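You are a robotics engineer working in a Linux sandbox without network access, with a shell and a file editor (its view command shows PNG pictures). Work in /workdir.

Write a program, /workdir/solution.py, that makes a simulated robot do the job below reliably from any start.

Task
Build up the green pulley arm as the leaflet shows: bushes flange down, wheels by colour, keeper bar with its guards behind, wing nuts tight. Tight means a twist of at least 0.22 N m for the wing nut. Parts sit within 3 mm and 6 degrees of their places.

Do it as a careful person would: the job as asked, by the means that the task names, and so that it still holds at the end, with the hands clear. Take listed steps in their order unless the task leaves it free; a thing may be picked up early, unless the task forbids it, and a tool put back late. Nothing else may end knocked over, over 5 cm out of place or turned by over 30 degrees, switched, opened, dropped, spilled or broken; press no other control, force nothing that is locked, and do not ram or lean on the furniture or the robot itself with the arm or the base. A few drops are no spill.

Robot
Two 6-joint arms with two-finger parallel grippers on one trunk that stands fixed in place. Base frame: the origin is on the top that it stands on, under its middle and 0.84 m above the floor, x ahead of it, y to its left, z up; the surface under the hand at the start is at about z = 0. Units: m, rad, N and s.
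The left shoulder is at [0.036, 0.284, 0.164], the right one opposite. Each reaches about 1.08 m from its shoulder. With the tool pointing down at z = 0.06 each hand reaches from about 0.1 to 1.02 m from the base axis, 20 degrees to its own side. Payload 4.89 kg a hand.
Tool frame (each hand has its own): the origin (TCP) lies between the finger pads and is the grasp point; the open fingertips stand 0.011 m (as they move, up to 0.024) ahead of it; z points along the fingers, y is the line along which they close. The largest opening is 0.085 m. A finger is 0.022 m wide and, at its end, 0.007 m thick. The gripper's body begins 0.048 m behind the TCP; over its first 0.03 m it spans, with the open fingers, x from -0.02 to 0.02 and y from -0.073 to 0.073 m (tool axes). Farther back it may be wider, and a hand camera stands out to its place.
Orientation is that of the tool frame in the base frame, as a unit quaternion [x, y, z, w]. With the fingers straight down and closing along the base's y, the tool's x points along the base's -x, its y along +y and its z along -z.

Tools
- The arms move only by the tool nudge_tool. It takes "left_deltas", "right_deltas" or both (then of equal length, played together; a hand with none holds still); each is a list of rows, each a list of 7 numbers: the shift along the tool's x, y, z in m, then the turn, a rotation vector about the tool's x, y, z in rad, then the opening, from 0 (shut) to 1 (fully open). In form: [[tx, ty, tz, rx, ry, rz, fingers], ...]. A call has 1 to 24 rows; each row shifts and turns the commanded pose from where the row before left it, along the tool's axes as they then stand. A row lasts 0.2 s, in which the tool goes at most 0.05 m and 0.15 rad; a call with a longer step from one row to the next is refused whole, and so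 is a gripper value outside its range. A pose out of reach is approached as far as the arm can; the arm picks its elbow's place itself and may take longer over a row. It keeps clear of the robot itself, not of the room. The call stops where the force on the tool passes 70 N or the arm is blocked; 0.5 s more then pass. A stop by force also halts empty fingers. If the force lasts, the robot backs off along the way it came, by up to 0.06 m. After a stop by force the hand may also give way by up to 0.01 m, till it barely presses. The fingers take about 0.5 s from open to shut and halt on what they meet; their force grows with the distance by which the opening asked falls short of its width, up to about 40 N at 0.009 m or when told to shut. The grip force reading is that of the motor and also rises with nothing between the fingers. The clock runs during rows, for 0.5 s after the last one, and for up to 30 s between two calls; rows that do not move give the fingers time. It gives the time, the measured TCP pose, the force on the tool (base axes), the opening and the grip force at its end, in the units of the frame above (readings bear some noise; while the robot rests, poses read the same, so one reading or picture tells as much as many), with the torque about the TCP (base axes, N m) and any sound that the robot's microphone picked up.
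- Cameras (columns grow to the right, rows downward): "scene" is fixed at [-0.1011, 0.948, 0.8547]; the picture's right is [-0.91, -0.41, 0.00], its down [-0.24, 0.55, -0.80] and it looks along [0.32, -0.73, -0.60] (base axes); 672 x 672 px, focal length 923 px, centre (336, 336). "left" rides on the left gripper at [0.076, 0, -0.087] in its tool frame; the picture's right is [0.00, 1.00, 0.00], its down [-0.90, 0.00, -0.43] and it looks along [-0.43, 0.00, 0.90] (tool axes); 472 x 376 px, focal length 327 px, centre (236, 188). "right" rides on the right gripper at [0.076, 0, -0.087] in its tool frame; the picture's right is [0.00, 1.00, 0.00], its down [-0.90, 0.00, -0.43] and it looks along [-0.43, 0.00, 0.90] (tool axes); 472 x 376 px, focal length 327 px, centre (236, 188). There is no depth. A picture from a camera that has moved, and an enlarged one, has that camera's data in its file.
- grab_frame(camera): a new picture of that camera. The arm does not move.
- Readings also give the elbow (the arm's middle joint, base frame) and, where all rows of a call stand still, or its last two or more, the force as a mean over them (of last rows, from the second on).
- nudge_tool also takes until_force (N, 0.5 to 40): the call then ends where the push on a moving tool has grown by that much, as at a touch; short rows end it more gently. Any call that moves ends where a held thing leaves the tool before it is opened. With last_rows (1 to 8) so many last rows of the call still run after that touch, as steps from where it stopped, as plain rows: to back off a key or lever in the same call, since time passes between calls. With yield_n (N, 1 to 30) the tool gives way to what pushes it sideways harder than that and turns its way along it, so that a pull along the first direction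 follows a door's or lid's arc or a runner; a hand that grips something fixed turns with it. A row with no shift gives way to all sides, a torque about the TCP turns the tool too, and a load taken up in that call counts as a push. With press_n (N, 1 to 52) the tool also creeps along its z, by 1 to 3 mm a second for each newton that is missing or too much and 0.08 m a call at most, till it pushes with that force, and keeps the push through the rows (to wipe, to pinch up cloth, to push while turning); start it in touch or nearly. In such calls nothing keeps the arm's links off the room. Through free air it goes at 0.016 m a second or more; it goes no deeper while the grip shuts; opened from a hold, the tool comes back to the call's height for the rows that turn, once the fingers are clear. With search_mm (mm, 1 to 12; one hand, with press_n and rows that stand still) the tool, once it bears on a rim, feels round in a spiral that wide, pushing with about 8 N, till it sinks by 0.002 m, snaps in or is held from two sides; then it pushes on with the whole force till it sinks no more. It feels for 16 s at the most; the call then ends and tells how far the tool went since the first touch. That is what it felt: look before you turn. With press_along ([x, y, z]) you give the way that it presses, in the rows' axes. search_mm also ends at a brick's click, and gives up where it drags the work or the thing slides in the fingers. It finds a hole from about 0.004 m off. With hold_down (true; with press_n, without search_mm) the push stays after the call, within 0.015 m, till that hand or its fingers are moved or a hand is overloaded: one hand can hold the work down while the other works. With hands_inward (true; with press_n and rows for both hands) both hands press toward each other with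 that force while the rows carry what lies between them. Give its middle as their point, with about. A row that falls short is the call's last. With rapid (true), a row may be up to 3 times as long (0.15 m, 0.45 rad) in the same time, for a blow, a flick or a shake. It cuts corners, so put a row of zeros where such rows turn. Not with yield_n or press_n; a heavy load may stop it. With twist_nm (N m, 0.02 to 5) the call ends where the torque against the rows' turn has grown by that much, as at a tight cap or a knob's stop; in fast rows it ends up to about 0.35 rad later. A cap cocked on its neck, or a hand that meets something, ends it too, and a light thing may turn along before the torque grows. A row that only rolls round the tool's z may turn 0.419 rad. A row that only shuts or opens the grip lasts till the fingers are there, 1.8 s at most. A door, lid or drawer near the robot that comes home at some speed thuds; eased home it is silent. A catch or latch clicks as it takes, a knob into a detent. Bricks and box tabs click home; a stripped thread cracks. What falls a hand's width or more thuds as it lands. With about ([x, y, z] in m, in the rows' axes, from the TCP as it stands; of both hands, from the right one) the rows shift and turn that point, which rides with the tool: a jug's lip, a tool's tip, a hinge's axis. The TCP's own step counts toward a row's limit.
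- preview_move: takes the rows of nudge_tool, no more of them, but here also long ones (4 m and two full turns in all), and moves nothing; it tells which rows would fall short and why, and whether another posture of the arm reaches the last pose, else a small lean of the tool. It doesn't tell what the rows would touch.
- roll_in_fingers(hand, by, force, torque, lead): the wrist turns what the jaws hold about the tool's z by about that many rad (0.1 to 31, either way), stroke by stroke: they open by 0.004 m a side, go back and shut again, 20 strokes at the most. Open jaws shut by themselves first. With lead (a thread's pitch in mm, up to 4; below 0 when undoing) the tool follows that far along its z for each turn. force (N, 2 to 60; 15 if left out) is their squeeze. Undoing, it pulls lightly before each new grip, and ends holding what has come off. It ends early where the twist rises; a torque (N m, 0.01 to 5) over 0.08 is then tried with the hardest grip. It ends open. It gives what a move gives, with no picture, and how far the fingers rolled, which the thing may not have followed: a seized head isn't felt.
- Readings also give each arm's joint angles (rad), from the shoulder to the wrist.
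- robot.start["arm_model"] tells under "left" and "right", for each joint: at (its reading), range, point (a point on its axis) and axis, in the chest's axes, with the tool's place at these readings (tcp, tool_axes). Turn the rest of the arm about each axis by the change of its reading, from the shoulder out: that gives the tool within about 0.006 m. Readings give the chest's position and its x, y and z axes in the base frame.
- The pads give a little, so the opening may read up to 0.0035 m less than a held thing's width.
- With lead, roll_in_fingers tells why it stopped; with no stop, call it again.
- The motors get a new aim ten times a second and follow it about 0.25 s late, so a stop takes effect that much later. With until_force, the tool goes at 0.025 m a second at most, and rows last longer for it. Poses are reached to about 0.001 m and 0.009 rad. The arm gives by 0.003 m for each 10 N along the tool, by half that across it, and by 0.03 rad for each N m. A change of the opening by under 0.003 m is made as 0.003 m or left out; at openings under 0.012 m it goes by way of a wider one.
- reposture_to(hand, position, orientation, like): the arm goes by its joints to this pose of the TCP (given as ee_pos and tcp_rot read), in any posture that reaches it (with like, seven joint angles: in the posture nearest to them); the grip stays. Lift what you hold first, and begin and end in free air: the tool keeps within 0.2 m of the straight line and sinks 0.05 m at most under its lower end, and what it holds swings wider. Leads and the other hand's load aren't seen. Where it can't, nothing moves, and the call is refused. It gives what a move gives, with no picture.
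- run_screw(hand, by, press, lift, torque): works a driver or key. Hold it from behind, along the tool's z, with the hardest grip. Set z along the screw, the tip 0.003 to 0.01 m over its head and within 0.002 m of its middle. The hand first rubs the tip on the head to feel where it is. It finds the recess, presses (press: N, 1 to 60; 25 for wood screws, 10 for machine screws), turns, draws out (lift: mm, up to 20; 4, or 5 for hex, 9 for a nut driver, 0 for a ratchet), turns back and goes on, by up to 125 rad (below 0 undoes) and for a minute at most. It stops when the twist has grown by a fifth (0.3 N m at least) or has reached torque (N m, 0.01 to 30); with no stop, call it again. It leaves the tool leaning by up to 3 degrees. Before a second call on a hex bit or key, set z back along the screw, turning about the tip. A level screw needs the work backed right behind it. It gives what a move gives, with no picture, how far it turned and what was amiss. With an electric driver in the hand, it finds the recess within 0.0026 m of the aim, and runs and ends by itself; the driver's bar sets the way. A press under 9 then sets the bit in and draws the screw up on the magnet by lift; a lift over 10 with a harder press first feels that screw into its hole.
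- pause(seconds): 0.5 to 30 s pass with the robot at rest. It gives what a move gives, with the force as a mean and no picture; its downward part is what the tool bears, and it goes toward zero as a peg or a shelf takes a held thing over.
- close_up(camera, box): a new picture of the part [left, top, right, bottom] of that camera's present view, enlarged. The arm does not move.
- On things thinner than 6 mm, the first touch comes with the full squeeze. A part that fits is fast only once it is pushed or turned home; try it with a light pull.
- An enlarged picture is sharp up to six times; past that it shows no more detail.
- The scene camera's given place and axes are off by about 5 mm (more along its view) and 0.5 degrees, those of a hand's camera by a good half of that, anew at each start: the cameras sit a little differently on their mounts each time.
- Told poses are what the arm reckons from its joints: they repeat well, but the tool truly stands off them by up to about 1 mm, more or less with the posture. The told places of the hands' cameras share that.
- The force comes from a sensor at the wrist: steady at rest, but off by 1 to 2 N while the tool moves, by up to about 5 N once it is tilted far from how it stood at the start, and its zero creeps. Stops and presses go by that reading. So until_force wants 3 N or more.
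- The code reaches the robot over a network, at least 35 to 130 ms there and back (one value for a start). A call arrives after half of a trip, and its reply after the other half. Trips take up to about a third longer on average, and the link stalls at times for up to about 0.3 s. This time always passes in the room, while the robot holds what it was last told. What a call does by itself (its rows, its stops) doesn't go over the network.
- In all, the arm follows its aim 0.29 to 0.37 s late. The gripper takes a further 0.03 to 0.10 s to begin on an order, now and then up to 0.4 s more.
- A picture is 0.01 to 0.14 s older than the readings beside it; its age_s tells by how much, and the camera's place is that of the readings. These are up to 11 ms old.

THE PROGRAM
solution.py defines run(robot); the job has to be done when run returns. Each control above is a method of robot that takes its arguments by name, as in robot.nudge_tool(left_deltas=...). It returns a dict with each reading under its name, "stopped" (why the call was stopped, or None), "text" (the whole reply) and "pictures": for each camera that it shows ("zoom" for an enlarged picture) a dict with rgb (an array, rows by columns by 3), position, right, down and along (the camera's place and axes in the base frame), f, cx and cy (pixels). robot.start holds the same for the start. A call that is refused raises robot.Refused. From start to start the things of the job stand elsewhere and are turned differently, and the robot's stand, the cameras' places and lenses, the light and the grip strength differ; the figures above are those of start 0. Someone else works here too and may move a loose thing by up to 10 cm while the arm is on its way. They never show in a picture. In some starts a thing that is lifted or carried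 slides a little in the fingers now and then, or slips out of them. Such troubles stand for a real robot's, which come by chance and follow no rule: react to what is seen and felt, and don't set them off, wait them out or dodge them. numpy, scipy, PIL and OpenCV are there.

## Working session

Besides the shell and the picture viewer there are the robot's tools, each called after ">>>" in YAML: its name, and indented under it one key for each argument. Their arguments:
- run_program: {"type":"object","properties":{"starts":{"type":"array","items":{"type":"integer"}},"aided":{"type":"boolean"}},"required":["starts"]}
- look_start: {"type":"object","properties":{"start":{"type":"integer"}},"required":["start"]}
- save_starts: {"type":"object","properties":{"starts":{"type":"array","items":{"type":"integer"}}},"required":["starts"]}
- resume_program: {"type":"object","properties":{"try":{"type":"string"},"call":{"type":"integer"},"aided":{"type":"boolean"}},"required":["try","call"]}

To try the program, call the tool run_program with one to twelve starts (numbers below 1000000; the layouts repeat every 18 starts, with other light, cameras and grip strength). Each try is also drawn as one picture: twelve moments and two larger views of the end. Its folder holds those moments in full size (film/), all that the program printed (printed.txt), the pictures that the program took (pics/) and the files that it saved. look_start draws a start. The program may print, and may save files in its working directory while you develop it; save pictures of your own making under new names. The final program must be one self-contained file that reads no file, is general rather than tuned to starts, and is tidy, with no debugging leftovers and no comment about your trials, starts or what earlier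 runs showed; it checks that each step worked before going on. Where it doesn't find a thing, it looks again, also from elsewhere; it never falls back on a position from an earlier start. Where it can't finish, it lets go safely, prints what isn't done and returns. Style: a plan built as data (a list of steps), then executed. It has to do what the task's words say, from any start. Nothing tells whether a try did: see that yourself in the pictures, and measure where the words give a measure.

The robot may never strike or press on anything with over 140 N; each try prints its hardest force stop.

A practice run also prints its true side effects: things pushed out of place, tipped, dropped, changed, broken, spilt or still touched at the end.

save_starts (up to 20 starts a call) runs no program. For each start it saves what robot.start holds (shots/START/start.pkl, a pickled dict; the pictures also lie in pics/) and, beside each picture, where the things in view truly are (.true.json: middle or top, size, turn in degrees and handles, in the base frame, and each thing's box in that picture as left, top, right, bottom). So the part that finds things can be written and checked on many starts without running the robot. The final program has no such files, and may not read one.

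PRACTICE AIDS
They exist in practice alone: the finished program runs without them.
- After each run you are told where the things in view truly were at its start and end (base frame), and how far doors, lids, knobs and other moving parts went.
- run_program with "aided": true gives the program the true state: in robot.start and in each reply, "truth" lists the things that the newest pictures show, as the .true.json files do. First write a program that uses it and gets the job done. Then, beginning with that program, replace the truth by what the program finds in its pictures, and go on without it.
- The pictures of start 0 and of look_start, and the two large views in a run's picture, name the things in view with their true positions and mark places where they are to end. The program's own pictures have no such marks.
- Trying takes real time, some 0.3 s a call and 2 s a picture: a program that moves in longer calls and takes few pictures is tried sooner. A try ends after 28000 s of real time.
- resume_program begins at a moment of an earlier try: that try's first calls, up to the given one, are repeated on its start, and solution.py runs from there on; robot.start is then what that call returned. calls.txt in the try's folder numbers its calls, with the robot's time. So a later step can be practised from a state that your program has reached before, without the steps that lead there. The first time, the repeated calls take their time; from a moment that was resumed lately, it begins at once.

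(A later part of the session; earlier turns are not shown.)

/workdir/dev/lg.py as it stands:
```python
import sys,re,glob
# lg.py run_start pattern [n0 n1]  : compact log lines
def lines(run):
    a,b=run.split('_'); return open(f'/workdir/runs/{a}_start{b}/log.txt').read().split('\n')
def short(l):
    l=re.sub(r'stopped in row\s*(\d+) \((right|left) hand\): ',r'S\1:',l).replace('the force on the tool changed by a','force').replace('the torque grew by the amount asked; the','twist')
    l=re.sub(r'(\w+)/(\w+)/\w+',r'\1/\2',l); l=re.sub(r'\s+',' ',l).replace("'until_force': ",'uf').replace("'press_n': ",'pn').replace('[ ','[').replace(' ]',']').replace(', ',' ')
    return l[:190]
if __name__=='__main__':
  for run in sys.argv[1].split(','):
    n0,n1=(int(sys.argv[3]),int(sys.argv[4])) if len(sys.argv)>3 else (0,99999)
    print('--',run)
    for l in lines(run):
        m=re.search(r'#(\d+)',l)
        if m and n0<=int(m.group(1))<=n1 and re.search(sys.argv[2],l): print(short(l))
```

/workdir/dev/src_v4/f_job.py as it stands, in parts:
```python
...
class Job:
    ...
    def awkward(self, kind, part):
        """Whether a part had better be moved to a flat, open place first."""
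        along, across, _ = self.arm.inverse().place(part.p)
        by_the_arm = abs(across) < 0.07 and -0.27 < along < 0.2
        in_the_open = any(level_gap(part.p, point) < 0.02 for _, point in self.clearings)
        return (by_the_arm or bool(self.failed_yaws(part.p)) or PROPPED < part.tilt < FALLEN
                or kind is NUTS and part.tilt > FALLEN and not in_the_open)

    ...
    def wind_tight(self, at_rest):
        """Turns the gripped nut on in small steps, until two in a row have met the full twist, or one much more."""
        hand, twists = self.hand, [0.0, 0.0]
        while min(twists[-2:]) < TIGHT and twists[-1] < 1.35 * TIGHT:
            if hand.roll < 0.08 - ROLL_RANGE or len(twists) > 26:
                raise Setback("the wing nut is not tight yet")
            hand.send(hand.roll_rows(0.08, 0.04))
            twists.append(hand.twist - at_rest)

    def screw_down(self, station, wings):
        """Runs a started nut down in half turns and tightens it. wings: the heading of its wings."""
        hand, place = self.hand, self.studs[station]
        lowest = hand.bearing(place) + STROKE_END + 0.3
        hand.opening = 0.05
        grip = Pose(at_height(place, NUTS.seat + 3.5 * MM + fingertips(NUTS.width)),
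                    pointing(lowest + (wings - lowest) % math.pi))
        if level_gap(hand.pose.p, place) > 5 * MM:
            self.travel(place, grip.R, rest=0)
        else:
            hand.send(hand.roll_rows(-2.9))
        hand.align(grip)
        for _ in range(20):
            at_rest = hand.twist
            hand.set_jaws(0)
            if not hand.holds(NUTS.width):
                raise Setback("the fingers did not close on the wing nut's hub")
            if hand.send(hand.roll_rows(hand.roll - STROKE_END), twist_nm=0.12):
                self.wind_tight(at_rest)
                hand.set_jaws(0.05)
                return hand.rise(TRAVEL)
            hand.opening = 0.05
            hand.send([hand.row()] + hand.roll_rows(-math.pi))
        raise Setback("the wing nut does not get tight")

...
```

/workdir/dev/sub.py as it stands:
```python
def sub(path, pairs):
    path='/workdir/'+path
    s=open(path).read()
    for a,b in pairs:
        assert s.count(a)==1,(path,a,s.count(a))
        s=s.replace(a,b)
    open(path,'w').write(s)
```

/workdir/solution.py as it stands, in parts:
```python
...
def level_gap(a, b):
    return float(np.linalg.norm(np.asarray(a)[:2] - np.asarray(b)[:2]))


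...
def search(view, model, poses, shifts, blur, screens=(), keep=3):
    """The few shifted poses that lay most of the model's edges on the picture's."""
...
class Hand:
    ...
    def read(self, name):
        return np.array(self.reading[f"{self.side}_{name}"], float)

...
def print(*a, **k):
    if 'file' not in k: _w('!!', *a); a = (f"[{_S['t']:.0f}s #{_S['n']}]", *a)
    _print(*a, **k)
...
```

```bash
cd /workdir && python3 dev/lg.py 033_2 '.' 590 611 | cut -c1-200; python3 dev/lg.py 033_37 '.' 545 585 | cut -c1-200
```

```text
-- 033_2
 940.9 #590 set_jaws/screw_down p [229.9 -16.1 81.1] ln [0.1 0.] yw 23.1 j 0.46 F [0.3 0.0 0.2] Tz 0.03 w 50.0 
 941.9 #591 move/rise p [229.6 -16.6 125.8] ln [0.1 0.] yw 23.1 j 0.46 F [0.7 0.3 -0.3] Tz 0.03 w 50.0 
 943.8 #592 move/travel p [270.8 -16.5 124.4] ln [-0.5 -0.] yw 0.2 j 0.79 F [-0.1 0.4 0.2] Tz 0.0 w 50.0 
 943.8 #593 FIT seen_on_stud/fit_nut NUT 0.69 [229.9 -16. 55.9] tilt 1.2 hd 50.5
 943.8 #593 == STEP screw the wing nut tight on stud 4
 946.2 #594 move/travel p [383.3 -199.1 123.9] ln [0.3 0.1] yw -0.2 j 0.25 F [0.5 0.5 -0.6] Tz 0.01 w 34.0 
 946.2 #595 FIT recognise/find_part NUT 0.21 [342.5 -193.6 2.5] tilt 0.0 hd 72.1
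 946.2 #595 FIT recognise/find_part NUT 0.84 [340.4 -188.6 7.2] tilt 88.0 hd 29.2
 946.2 #595 PINCH [350.6 -194.8 27.7] [0. -0.] 29 w 21
 952.3 #596 move/travel p [350.7 -194. 124.7] ln [-0.2 -0.2] yw 29.2 j -0.22 F [0.0 0.0 -0.3] Tz 0.01 w 30.0 
 953.8 #597 feel/descend {uf6} p [350.6 -195.3 107.3] ln [-0.2 -0.2] yw 29.1 j -0.22 F [0.3 0.2 0.6] Tz 0.02 w 30.0 
 954.7 #598 move/descend p [350.6 -195.3 107.3] ln [0.3 0.1] yw 29.1 j -0.23 F [0.4 -0.1 0.2] Tz 0.01 w 30.0 
 957.2 #599 feel/descend {uf6} p [350.5 -194.2 62.8] ln [0.2 0.1] yw 29.1 j -0.22 F [0.3 0.3 0.3] Tz 0.02 w 30.0 
 958.3 #600 move/descend p [351.3 -195.3 62.9] ln [0.2 0.1] yw 29.1 j -0.23 F [0.5 0.6 0.8] Tz 0.02 w 30.0 
 962.3 #601 feel/reach {uf4} p [351.5 -195. 33.6] ln [0.3 0.1] yw 29.1 j -0.23 F [0.0 0.1 0.1] Tz 0.01 w 30.0 S17:forces much as
 963.6 #602 set_jaws/reach p [351.2 -194.5 35.1] ln [0.4 0.1] yw 29.0 j -0.23 F [-0.2 1.4 3.5] Tz -0.01 w 12.8 
 965.5 #603 shift/caught p [350.2 -195.2 37.6] ln [0.2 0.1] yw 29.1 j -0.23 F [0.2 -0.1 -0.1] Tz 0.02 w 12.8 
 967.4 #604 shift/caught p [350.2 -195.2 41.4] ln [0.2 0.1] yw 29.1 j -0.23 F [0.1 0.1 -0.8] Tz 0.01 w 12.8 
 972.1 #605 feel/carry_to {uf4} p [350.5 -195. 101.6] ln [0.2 0.1] yw 29.1 j -0.23 F [0.0 0.0 -0.1] Tz 0.02 w 12.8 
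 973.1 #606 move/rise p [350.6 -195.7 125.6] ln [0.3 0.1] yw 29.1 j -0.23 F [0.0 0.3 -0.5] Tz 0.02 w 12.8 
 975.2 #607 move/travel p [440. 74.1 122.6] ln [-0.3 -0.3] yw 29.4 j 0.19 F [0.7 -0.7 -0.4] Tz 0.0 w 11.2 
 976.1 #608 move/carry_to p [441.3 73.4 100.5] ln [-0. 0.5] yw 29.0 j 0.19 F [0.3 0.3 0.2] Tz 0.01 w 11.2 
 978.4 #609 feel/descend {uf6} p [441.1 73.4 60.5] ln [-0. 0.5] yw 29.0 j 0.19 F [-0.4 0.2 -0.2] Tz 0.02 w 11.2 
 979.7 #610 move/descend p [441. 73.3 60.5] ln [-0. 0.5] yw 29.0 j 0.19 F [-0.5 0.4 0.0] Tz 0.01 w 11.2 
 984.3 #611 feel/carry_to {uf4} p [441.2 73.6 35.9] ln [-0.1 0.4] yw 29.0 j 0.19 F [0.4 -0.1 0.8] Tz 0.03 w 11.2 S19:forces much as
-- 033_37
 851.4 #545 move/rise p [440.8 96.4 124.3] ln [0.4 -0.1] yw -32.3 j 1.29 F [0.0 0.3 0.3] Tz -0.01 w 24.8 
 853.5 #546 move/travel p [480.8 97.9 124.7] ln [-0.1 -0.1] yw 0.1 j 0.69 F [0.1 0.1 0.3] Tz 0.01 w 34.0 
 853.5 #547 FIT recognise/find_part NUT 0.21 [454.2 93.4 3.4] tilt 0.0 hd 67.0
 853.5 #547 FIT recognise/find_part NUT 0.75 [450.9 88.3 11.3] tilt 90.0 hd -178.6
 858.1 #548 move/travel p [450.6 93.9 125.5] ln [-0.1 -0.2] yw 1.0 j 0.69 F [0.1 0.3 0.1] Tz 0.0 w 0.0 
 861.9 #549 feel/descend {uf6} p [450.7 94. 54.1] ln [-0.1 -0.1] yw 1.1 j 0.69 F [0.0 0.0 0.7] Tz 0.01 w 0.0 
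 863.0 #550 move/descend p [450.9 93.9 52.6] ln [-0.1 0.3] yw 1.6 j 0.68 F [-0.3 0.1 0.6] Tz 0.01 w 0.0 
 865.8 #551 feel/tip_up {uf4} p [450.5 94. 44.1] ln [-0.1 0.3] yw 1.6 j 0.68 F [0.1 -0.1 1.3] Tz 0.02 w 0.0 S11:forces much as
 866.9 #552 shift/tip_up p [450.6 94. 43.9] ln [-0.1 0.3] yw 1.6 j 0.68 F [-0.4 -0.8 5.2] Tz 0.0 w 0.0 
 870.9 #553 shift/tip_up p [451.5 71.1 41.9] ln [-0.1 0.5] yw 1.6 j 0.65 F [-0.1 0.1 0.7] Tz 0.01 w 0.0 
 872.4 #554 shift/tip_up p [451.2 71. 61.6] ln [-0.1 0.3] yw 1.6 j 0.65 F [-0.3 0.1 0.3] Tz 0.0 w 0.0 
 873.5 #555 move/rise p [451.3 71.3 125.4] ln [-0.1 0.3] yw 1.6 j 0.65 F [0.0 0.1 0.3] Tz 0.0 w 34.0 
 874.8 #556 move/travel p [490.6 79.5 125.] ln [-0.1 -0.] yw 0.1 j 0.65 F [-0.4 0.4 0.2] Tz 0.01 w 34.0 
 874.8 #557 FIT recognise/find_part NUT 0.69 [449.5 76.7 2.4] tilt 0.0 hd 20.4
 874.8 #557 YAW 20
 876.7 #558 move/travel p [449.5 77.3 124.6] ln [0. -0.2] yw 20.0 j 0.34 F [0.0 0.3 0.3] Tz 0.0 w 34.0 
 879.4 #559 feel/descend {uf6} p [450.4 77. 74.8] ln [0. -0.2] yw 20.0 j 0.34 F [0.1 0.1 0.3] Tz 0.02 w 34.0 
 880.7 #560 move/descend p [449.4 77. 74.8] ln [0. -0.2] yw 20.5 j 0.34 F [0.1 0.2 0.6] Tz 0.01 w 34.0 
 880.7 #561 FIT take/fetch NUT 0.79 [449.5 76.7 3.3] tilt 0.0 hd 20.7
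 882.4 #562 feel/descend {uf6} p [449.1 75.6 58.4] ln [-0.1 -0.1] yw 20.5 j 0.34 F [0.1 0.4 0.1] Tz 0.01 w 34.0 
 883.5 #563 move/descend p [450.3 76.7 57.6] ln [-0.1 0.3] yw 20.5 j 0.33 F [0.0 0.3 0.5] Tz 0.01 w 34.0 
 887.0 #564 feel/reach {uf4} p [450.1 77.7 35.1] ln [-0.1 0.3] yw 20.5 j 0.33 F [0.1 0.3 0.2] Tz 0.01 w 34.0 S14:forces much as
 887.0 #564 !! screw the wing nut tight on stud 3: the fingers met something on their way to the wing nut
 888.5 #565 shift/let_go/<module> p [449.7 77.1 75.3] ln [-0.1 0.3] yw 20.5 j 0.33 F [-0.2 0.2 0.2] Tz -0.01 w 34.0 
 889.6 #566 move/rise p [449.8 76.3 125.1] ln [0.2 0.2] yw 20.5 j 0.33 F [0.3 0.5 0.4] Tz 0.01 w 34.0 
 889.6 #566 == STEP screw the wing nut tight on stud 3
 891.8 #567 move/travel p [271.1 -16.7 124.6] ln [0.1 0.3] yw 0.2 j 0.78 F [0.2 0.5 0.2] Tz 0.0 w 34.0 
 891.8 #568 FIT seen_on_stud/resume NUT 0.10 [229.4 -16. 51.9] tilt 0.4 hd 119.6
 891.8 #569 FIT measure_stud/resume STUD_END 0.85 [230. -16. 62.] tilt 0.0 hd 0.0
 894.4 #570 move/travel p [388. -182. 126.6] ln [0.1 -0.2] yw -0.3 j 0.29 F [-0.2 0.7 0.5] Tz 0.01 w 34.0 
 894.4 #571 FIT recognise/find_part NUT 0.74 [338. -186.3 3.7] tilt 0.0 hd -1.3
 894.4 #571 YAW -1
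 896.2 #572 move/travel p [337.9 -185.9 124.3] ln [-0.3 -0.2] yw -1.3 j 0.35 F [-0.3 0.0 0.3] Tz 0.0 w 34.0 
 898.9 #573 feel/descend {uf6} p [338.1 -186.1 75.5] ln [-0.3 0.] yw -1.1 j 0.34 F [0.0 0.2 0.8] Tz 0.0 w 34.0 
 900.2 #574 move/descend p [338.1 -186.1 75.5] ln [0.2 -0.] yw -1.1 j 0.34 F [0.4 0.0 0.4] Tz 0.0 w 34.0 
 900.2 #575 FIT take/fetch NUT 0.83 [337.7 -186.1 3.6] tilt 0.0 hd -1.4
 901.9 #576 feel/descend {uf6} p [337.4 -185.8 57.8] ln [0.2 -0.] yw -1.1 j 0.34 F [0.1 0.3 0.6] Tz 0.02 w 34.0 
 903.0 #577 move/descend p [338.1 -186.5 59.] ln [0.2 -0.] yw -1.6 j 0.35 F [-0.2 0.2 0.0] Tz 0.01 w 34.0 
 906.8 #578 feel/reach {uf4} p [338.4 -186.5 30.3] ln [0.2 -0.] yw -1.6 j 0.35 F [0.2 0.2 0.4] Tz 0.02 w 34.0 
 907.9 #579 set_jaws/reach p [338.5 -186.5 30.4] ln [-0.3 0.] yw -1.6 j 0.35 F [0.2 0.0 0.6] Tz 0.01 w 16.8 
 909.0 #580 move/take p [337.9 -186.4 49.9] ln [-0.3 0.] yw -1.6 j 0.35 F [0.0 0.4 0.0] Tz 0.01 w 16.8 
 910.2 #581 move/rise p [337.6 -187.5 125.2] ln [-0.1 0.] yw -1.6 j 0.35 F [0.0 0.5 -0.1] Tz -0.01 w 16.8 
 912.3 #582 move/travel p [269.8 -15.5 124.8] ln [0.2 0.] yw 0.1 j 0.79 F [0.3 0.3 0.2] Tz 0.01 w 16.8 
 912.3 #583 FIT measure_stud/hold_over STUD_END 0.80 [230.2 -16.1 62.] tilt 0.0 hd 0.0
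 912.3 #584 FIT measure_held/g NUT 0.54 [269.3 -14.7 98.6] tilt 1.1 hd -1.3
 912.3 #584 FIT measure_held/g NUT 0.79 [271.6 -14.8 96.1] tilt 1.9 hd 10.8
 912.3 #584 HELD [-1.8 0.6 28.7] [1.9 -0.2]
 920.0 #585 move/hold_over p [237.6 -15.4 124.4] ln [0.8 -1.3] yw 171.4 j -2.14 F [0.4 0.4 0.4] Tz 0.01 w 16.8 
```

```bash
cd /workdir && python3 dev/lg.py 033_49 '.' 232 285 | cut -c1-200; grep -c "PINCH" runs/033_*/log.txt; grep -c "feel/tip_up" runs/033_*/log.txt
```

```text
-- 033_49
 313.5 #232 move/rise p [180.8 13. 125.4] ln [-0. -0.1] yw -0.1 j 1.00 F [-0.1 -0.6 0.8] Tz -0.01 w 30.0 
 314.7 #233 move/travel p [222. 13.2 124.3] ln [-0. -0.1] yw -0.1 j 0.92 F [-0.8 -0.3 0.8] Tz 0.01 w 30.0 
 314.7 #234 FIT seen_on_stud/fit_part WHEEL 0.86 [181.6 13.3 27.] tilt 0.8 hd -0.5
 314.7 #234 == STEP fit the wheel on stud 3
 317.6 #235 move/travel p [426.8 -243.4 126.3] ln [-0.2 0.] yw -0.1 j 0.12 F [-0.5 0.1 0.8] Tz 0.0 w 68.0 
 317.6 #236 FIT recognise/find_part WHEEL 0.78 [385.3 -242.4 4.4] tilt 0.0 hd 0.8
 317.6 #236 YAW 0
 318.6 #237 move/travel p [385.3 -242.1 124.7] ln [-0.2 -0.2] yw -0.1 j 0.13 F [-0.2 -0.2 0.3] Tz -0.01 w 68.0 
 321.2 #238 feel/descend {uf6} p [385.3 -241.9 75.2] ln [-0.2 0.] yw -0.1 j 0.13 F [0.0 -0.1 0.9] Tz -0.01 w 68.0 
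 322.4 #239 move/descend p [385.2 -242. 75.2] ln [0.3 0.1] yw -0.1 j 0.13 F [-0.4 0.0 1.1] Tz 0.0 w 68.0 
 322.4 #240 FIT take/fetch WHEEL 0.72 [385.1 -242.2 3.8] tilt 0.0 hd 0.8
 324.2 #241 feel/descend {uf6} p [385.6 -242.7 54.] ln [0.3 0.1] yw -0.1 j 0.13 F [0.0 -0.2 0.7] Tz 0.02 w 68.0 
 325.3 #242 move/descend p [385.5 -242.6 54.] ln [-0.2 -0.] yw 0.5 j 0.12 F [0.2 -0.1 0.6] Tz 0.01 w 68.0 
 328.4 #243 feel/reach {uf4} p [385. -242.6 33.5] ln [-0.3 -0.1] yw 0.5 j 0.13 F [-0.1 -0.3 1.6] Tz 0.01 w 68.0 S13:forces much as
 329.2 #244 move/reach p [384.6 -242.9 36.7] ln [-0.2 -0.] yw 0.5 j 0.12 F [0.1 0.1 0.3] Tz 0.0 w 68.0 
 329.2 #244 !! fit the wheel on stud 3: the fingers met something on their way to the wheel
 330.6 #245 shift/let_go/<module> p [384.6 -242.9 77.2] ln [-0.2 -0.1] yw 0.5 j 0.12 F [0.2 0.0 0.4] Tz -0.01 w 68.0 
 331.7 #246 move/rise p [384.6 -242.7 124.6] ln [-0.2 -0.1] yw 0.5 j 0.12 F [0.2 -0.4 0.4] Tz -0.01 w 68.0 
 331.7 #246 == STEP fit the wheel on stud 3
 333.9 #247 move/travel p [222.6 -66.6 125.2] ln [0.1 -0.] yw -0.1 j 0.79 F [-0.4 -0.4 0.7] Tz 0.01 w 68.0 
 333.9 #248 FIT seen_on_stud/resume WHEEL 0.12 [180.6 -68.2 23.2] tilt 0.3 hd 0.1
 333.9 #249 FIT measure_stud/resume STUD_END 0.85 [181.3 -67. 62.] tilt 0.0 hd 0.0
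 336.5 #250 move/travel p [425.2 -242.5 124.8] ln [0.1 -0.] yw -0.1 j 0.12 F [0.3 -0.2 0.4] Tz -0.01 w 68.0 
 336.5 #251 FIT recognise/find_part WHEEL 0.81 [385.3 -242.5 4.6] tilt 0.0 hd -0.9
 336.5 #251 PINCH [382.4 -237.3 35.7] [0. -0.] -61 w 56
 339.3 #252 move/travel p [382.6 -237.5 125.2] ln [-0.1 -0.1] yw -60.9 j 1.21 F [0.5 -0.4 0.6] Tz 0.0 w 64.8 
 340.4 #253 feel/descend {uf6} p [382.7 -237.5 115.8] ln [-0.1 0.1] yw -60.8 j 1.21 F [-0.6 -0.2 1.3] Tz 0.02 w 64.8 
 341.2 #254 move/descend p [381.4 -236.8 115.8] ln [-0.1 0.1] yw -60.7 j 1.21 F [-0.3 0.0 1.1] Tz 0.01 w 64.8 
 343.9 #255 feel/descend {uf6} p [382.9 -237.4 70.3] ln [-0.1 0.1] yw -60.8 j 1.21 F [-0.1 -0.2 0.9] Tz -0.01 w 64.8 
 344.9 #256 move/descend p [383. -237.5 70.4] ln [-0.1 0.1] yw -60.8 j 1.21 F [-0.1 -0.3 0.9] Tz 0.0 w 64.8 
 349.1 #257 feel/reach {uf4} p [382.7 -237.5 36.2] ln [-0.1 0.1] yw -60.8 j 1.21 F [0.0 -0.2 0.5] Tz 0.0 w 64.8 
 350.8 #258 set_jaws/reach p [382.6 -237.5 36.4] ln [-0.1 0.1] yw -61.0 j 1.21 F [0.0 0.0 0.7] Tz -0.01 w 54.5 
 352.8 #259 shift/caught p [382.9 -237.5 40.3] ln [-0.1 0.1] yw -61.0 j 1.21 F [0.2 0.1 0.2] Tz -0.01 w 54.5 
 354.9 #260 shift/caught p [382.7 -237.4 44.7] ln [-0.1 0.1] yw -61.0 j 1.21 F [-0.7 -0.1 0.0] Tz 0.0 w 54.5 
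 359.7 #261 feel/carry_to {uf4} p [382.2 -237.6 105.] ln [-0.1 0.1] yw -61.0 j 1.21 F [-0.1 0.2 -0.4] Tz -0.01 w 54.5 
 360.6 #262 move/rise p [382.1 -237.6 126.] ln [-0.1 0.1] yw -61.0 j 1.21 F [0.3 -0.1 -0.2] Tz 0.0 w 54.5 
 361.8 #263 move/travel p [381.3 -140.5 124.8] ln [0.1 -0.2] yw -61.0 j 1.46 F [-0.2 -0.2 0.4] Tz 0.0 w 54.5 
 362.7 #264 move/carry_to p [380.1 -142.2 99.5] ln [0.1 0.2] yw -61.1 j 1.46 F [-0.2 0.2 0.7] Tz 0.01 w 54.5 
 364.9 #265 feel/descend {uf6} p [380.1 -142.1 59.6] ln [0.1 0.2] yw -61.0 j 1.46 F [-0.6 0.0 0.7] Tz 0.0 w 54.5 
 366.2 #266 move/descend p [380.2 -142. 59.8] ln [0.1 0.2] yw -61.0 j 1.46 F [-0.5 0.0 0.8] Tz 0.01 w 54.5 
 370.3 #267 feel/carry_to {uf4} p [380.8 -141.8 36.7] ln [0.1 0.2] yw -61.0 j 1.46 F [0.2 0.5 1.3] Tz 0.01 w 54.5 S18:forces much as
 371.3 #268 set_jaws/carry_to p [380.8 -141.8 36.7] ln [0.1 0.2] yw -61.0 j 1.46 F [0.2 0.5 1.1] Tz 0.0 w 65.2 
 372.8 #269 move/carry_to p [380. -141.8 76.7] ln [0.1 0.2] yw -61.0 j 1.46 F [0.2 -0.1 0.4] Tz 0.01 w 65.2 
 373.8 #270 move/rise p [379.8 -142. 124.6] ln [0.2 0.] yw -61.0 j 1.46 F [0.2 0.0 0.1] Tz -0.01 w 65.2 
 376.6 #271 move/travel p [360.7 20.3 449.5] ln [-0.2 12.9] yw -0.1 j 0.65 F [0.8 -0.1 0.7] Tz -0.01 w 85.3 
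 376.6 #273 FIT recognise/survey WHEEL 0.92 [381.3 150.4 3.3] tilt 0.0 hd -0.7
 376.6 #274 FIT recognise/survey WHEEL 0.87 [384.1 -146.9 5.1] tilt 0.0 hd -1.5
 380.0 #275 move/travel p [425.7 -145.9 125.3] ln [0.1 -0.] yw 0.0 j 0.35 F [0.1 0.2 0.7] Tz 0.01 w 68.0 
 380.0 #276 FIT recognise/find_part WHEEL 0.83 [383.4 -146.5 4.3] tilt 0.0 hd -2.5
 380.0 #276 YAW 30
 381.8 #277 move/travel p [383.3 -146.5 124.3] ln [0.3 -0.3] yw 30.1 j -0.15 F [0.4 0.1 0.2] Tz 0.0 w 68.0 
 384.4 #278 feel/descend {uf6} p [383.4 -146.1 75.3] ln [0.3 -0.2] yw 30.0 j -0.14 F [-0.4 0.4 0.6] Tz 0.01 w 68.0 
 385.7 #279 move/descend p [383.3 -146.1 75.2] ln [-0.4 0.1] yw 30.0 j -0.14 F [-0.1 0.0 0.6] Tz 0.0 w 68.0 
 385.7 #280 FIT take/fetch WHEEL 0.73 [383.5 -146.5 3.7] tilt 0.0 hd -1.8
 387.5 #281 feel/descend {uf6} p [384. -147.2 53.7] ln [-0.4 0.1] yw 30.0 j -0.14 F [0.4 -0.3 0.9] Tz 0.0 w 68.0 
 388.5 #282 move/descend p [383.5 -146.2 54.] ln [0.3 -0.2] yw 30.0 j -0.14 F [0.2 0.0 0.6] Tz 0.0 w 68.0 
 392.2 #283 feel/reach {uf4} p [383. -146.6 25.9] ln [0.3 -0.2] yw 30.0 j -0.14 F [0.1 0.4 1.4] Tz 0.01 w 68.0 
 394.2 #284 set_jaws/reach p [383.1 -146.5 26.1] ln [0.3 -0.3] yw 30.0 j -0.14 F [0.2 0.4 0.8] Tz 0.01 w 54.5 
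 395.3 #285 move/take p [383.2 -146.5 46.3] ln [0.3 -0.3] yw 30.0 j -0.14 F [-0.2 0.3 -0.6] Tz -0.01 w 54.5 
runs/033_start2/log.txt:3
runs/033_start22/log.txt:1
runs/033_start25/log.txt:1
runs/033_start26/log.txt:1
runs/033_start27/log.txt:1
runs/033_start30/log.txt:1
runs/033_start32/log.txt:1
runs/033_start37/log.txt:2
runs/033_start49/log.txt:1
runs/033_start51/log.txt:0
runs/033_start2/log.txt:1
runs/033_start22/log.txt:1
runs/033_start25/log.txt:1
runs/033_start26/log.txt:1
runs/033_start27/log.txt:1
runs/033_start30/log.txt:1
runs/033_start32/log.txt:1
runs/033_start37/log.txt:1
runs/033_start49/log.txt:0
runs/033_start51/log.txt:0
```

```bash
cd /workdir && cat > /tmp/e.py <<'EOF'
exec(open('/workdir/dev/sub.py').read())
sub('src/f_job.py',[
("in_the_open = any(level_gap(part.p, point) < 0.02 for _, point in self.clearings)",
 "in_the_open = any(level_gap(part.p, point) < 0.03 for _, point in self.clearings)"),
('''        """Turns the gripped nut on in small steps, until two in a row have met the full twist, or one much more."""
''','''        """Turns the gripped nut on in small steps, until two in a row have met the full twist, or one much more.
        Returns the twist reached."""
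'''),
('''            twists.append(hand.twist - at_rest)
''','''            twists.append(hand.twist - at_rest)
        return twists[-1]
'''),
('''                self.wind_tight(at_rest)
''','''                print(f"The wing nut on stud {station + 1} took a twist of {self.wind_tight(at_rest):.2f} N m.")
'''),
])
EOF
python3 /tmp/e.py && ./build.sh && cat > dev/unused.py <<'EOF'
import ast,collections,re
src=open('/workdir/solution.py').read(); t=ast.parse(src)
loads=collections.Counter()
for n in ast.walk(t):
    if isinstance(n,ast.Name) and isinstance(n.ctx,ast.Load): loads[n.id]+=1
    if isinstance(n,ast.Attribute) and isinstance(n.ctx,ast.Load): loads[n.attr]+=1
for n in ast.walk(t):
    if isinstance(n,(ast.FunctionDef,ast.ClassDef)) and not loads[n.name] and not n.name.startswith('__'): print('def',n.name)
    if isinstance(n,ast.Attribute) and isinstance(n.ctx,ast.Store) and not loads[n.attr]: print('attr',n.attr,n.lineno)
    if isinstance(n,ast.Name) and isinstance(n.ctx,ast.Store) and not loads[n.id] and n.id!='_': print('name',n.id,n.lineno)
    if isinstance(n,(ast.Import,ast.ImportFrom)):
        for a in n.names:
            if not loads[a.asname or a.name]: print('import',a.name)
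    if isinstance(n,ast.FunctionDef):
        used={m.id for m in ast.walk(n) if isinstance(m,ast.Name) and isinstance(m.ctx,ast.Load)}
        st={m.id for m in ast.walk(n) if isinstance(m,ast.Name) and isinstance(m.ctx,ast.Store)}|{a.arg for a in n.args.args}
        for s in st-used-{'_','self'}: print('local',n.name,s)
print('long',[i+1 for i,l in enumerate(src.split('\n')) if len(l)>120], 'lines',src.count('\n'))
print([l for l in src.split('\n') if re.search(r'\bopen\(|truth|pickle|debug|trial|\bstart \d|TODO',l)])
EOF
python3 dev/unused.py; head -c 600 runs/033_start30/calls.txt; ls runs/033_start30
```

```text
def run
long [] lines 1449
[]
1 1.8 s nudge_tool
2 5.1 s nudge_tool
3 6.4 s nudge_tool
4 9.8 s nudge_tool
5 9.9 s grab_frame
6 13.0 s nudge_tool
7 13.1 s close_up
8 13.3 s close_up
9 13.5 s close_up
10 16.0 s nudge_tool
11 16.2 s grab_frame
12 16.5 s close_up
13 16.8 s close_up
14 17.0 s close_up
15 17.2 s close_up
16 20.7 s nudge_tool
17 20.9 s close_up
18 22.5 s nudge_tool
19 22.6 s close_up
20 26.1 s nudge_tool
21 26.3 s close_up
22 30.0 s nudge_tool
23 30.2 s close_up
24 33.9 s nudge_tool
25 34.1 s close_up
26 37.9 s nudge_tool
27 38.0 s close_up
28 39.9 s nudge_tool
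29 40.0 s close_up
30 43.3 s nudge_tool
31 43.5 s grcalls.txt
film
film.png
fits.pkl
log.txt
pics
printed.txt
solution.py
truth.pkl
```

```bash
cd /workdir && cat > /tmp/e.py <<'EOF'
exec(open('/workdir/dev/sub.py').read())
sub('src/f_job.py',[
('''                print(f"The wing nut on stud {station + 1} took a twist of {self.wind_tight(at_rest):.2f} N m.")
''','''                twist = self.wind_tight(at_rest)
                print(f"The wing nut on stud {station + 1} took a twist of {twist:.2f} N m.")
'''),
])
EOF
python3 /tmp/e.py && ./build.sh && python3 dev/unused.py && cp solution.py dev/final_a.py && ls runs | sed 's/.*start//' | sort -n | uniq | tr '\n' ' '
```

```text
def run
long [] lines 1450
[]
0 1 2 3 4 5 7 8 10 11 12 13 14 15 16 20 22 25 26 27 30 31 32 33 37 49 51 56 57 59 60 61 63 64 66 67 69 70 71 72 73 75 80 83 86 87 88 89 90 91 92 93 94 95 96 97 98 
```

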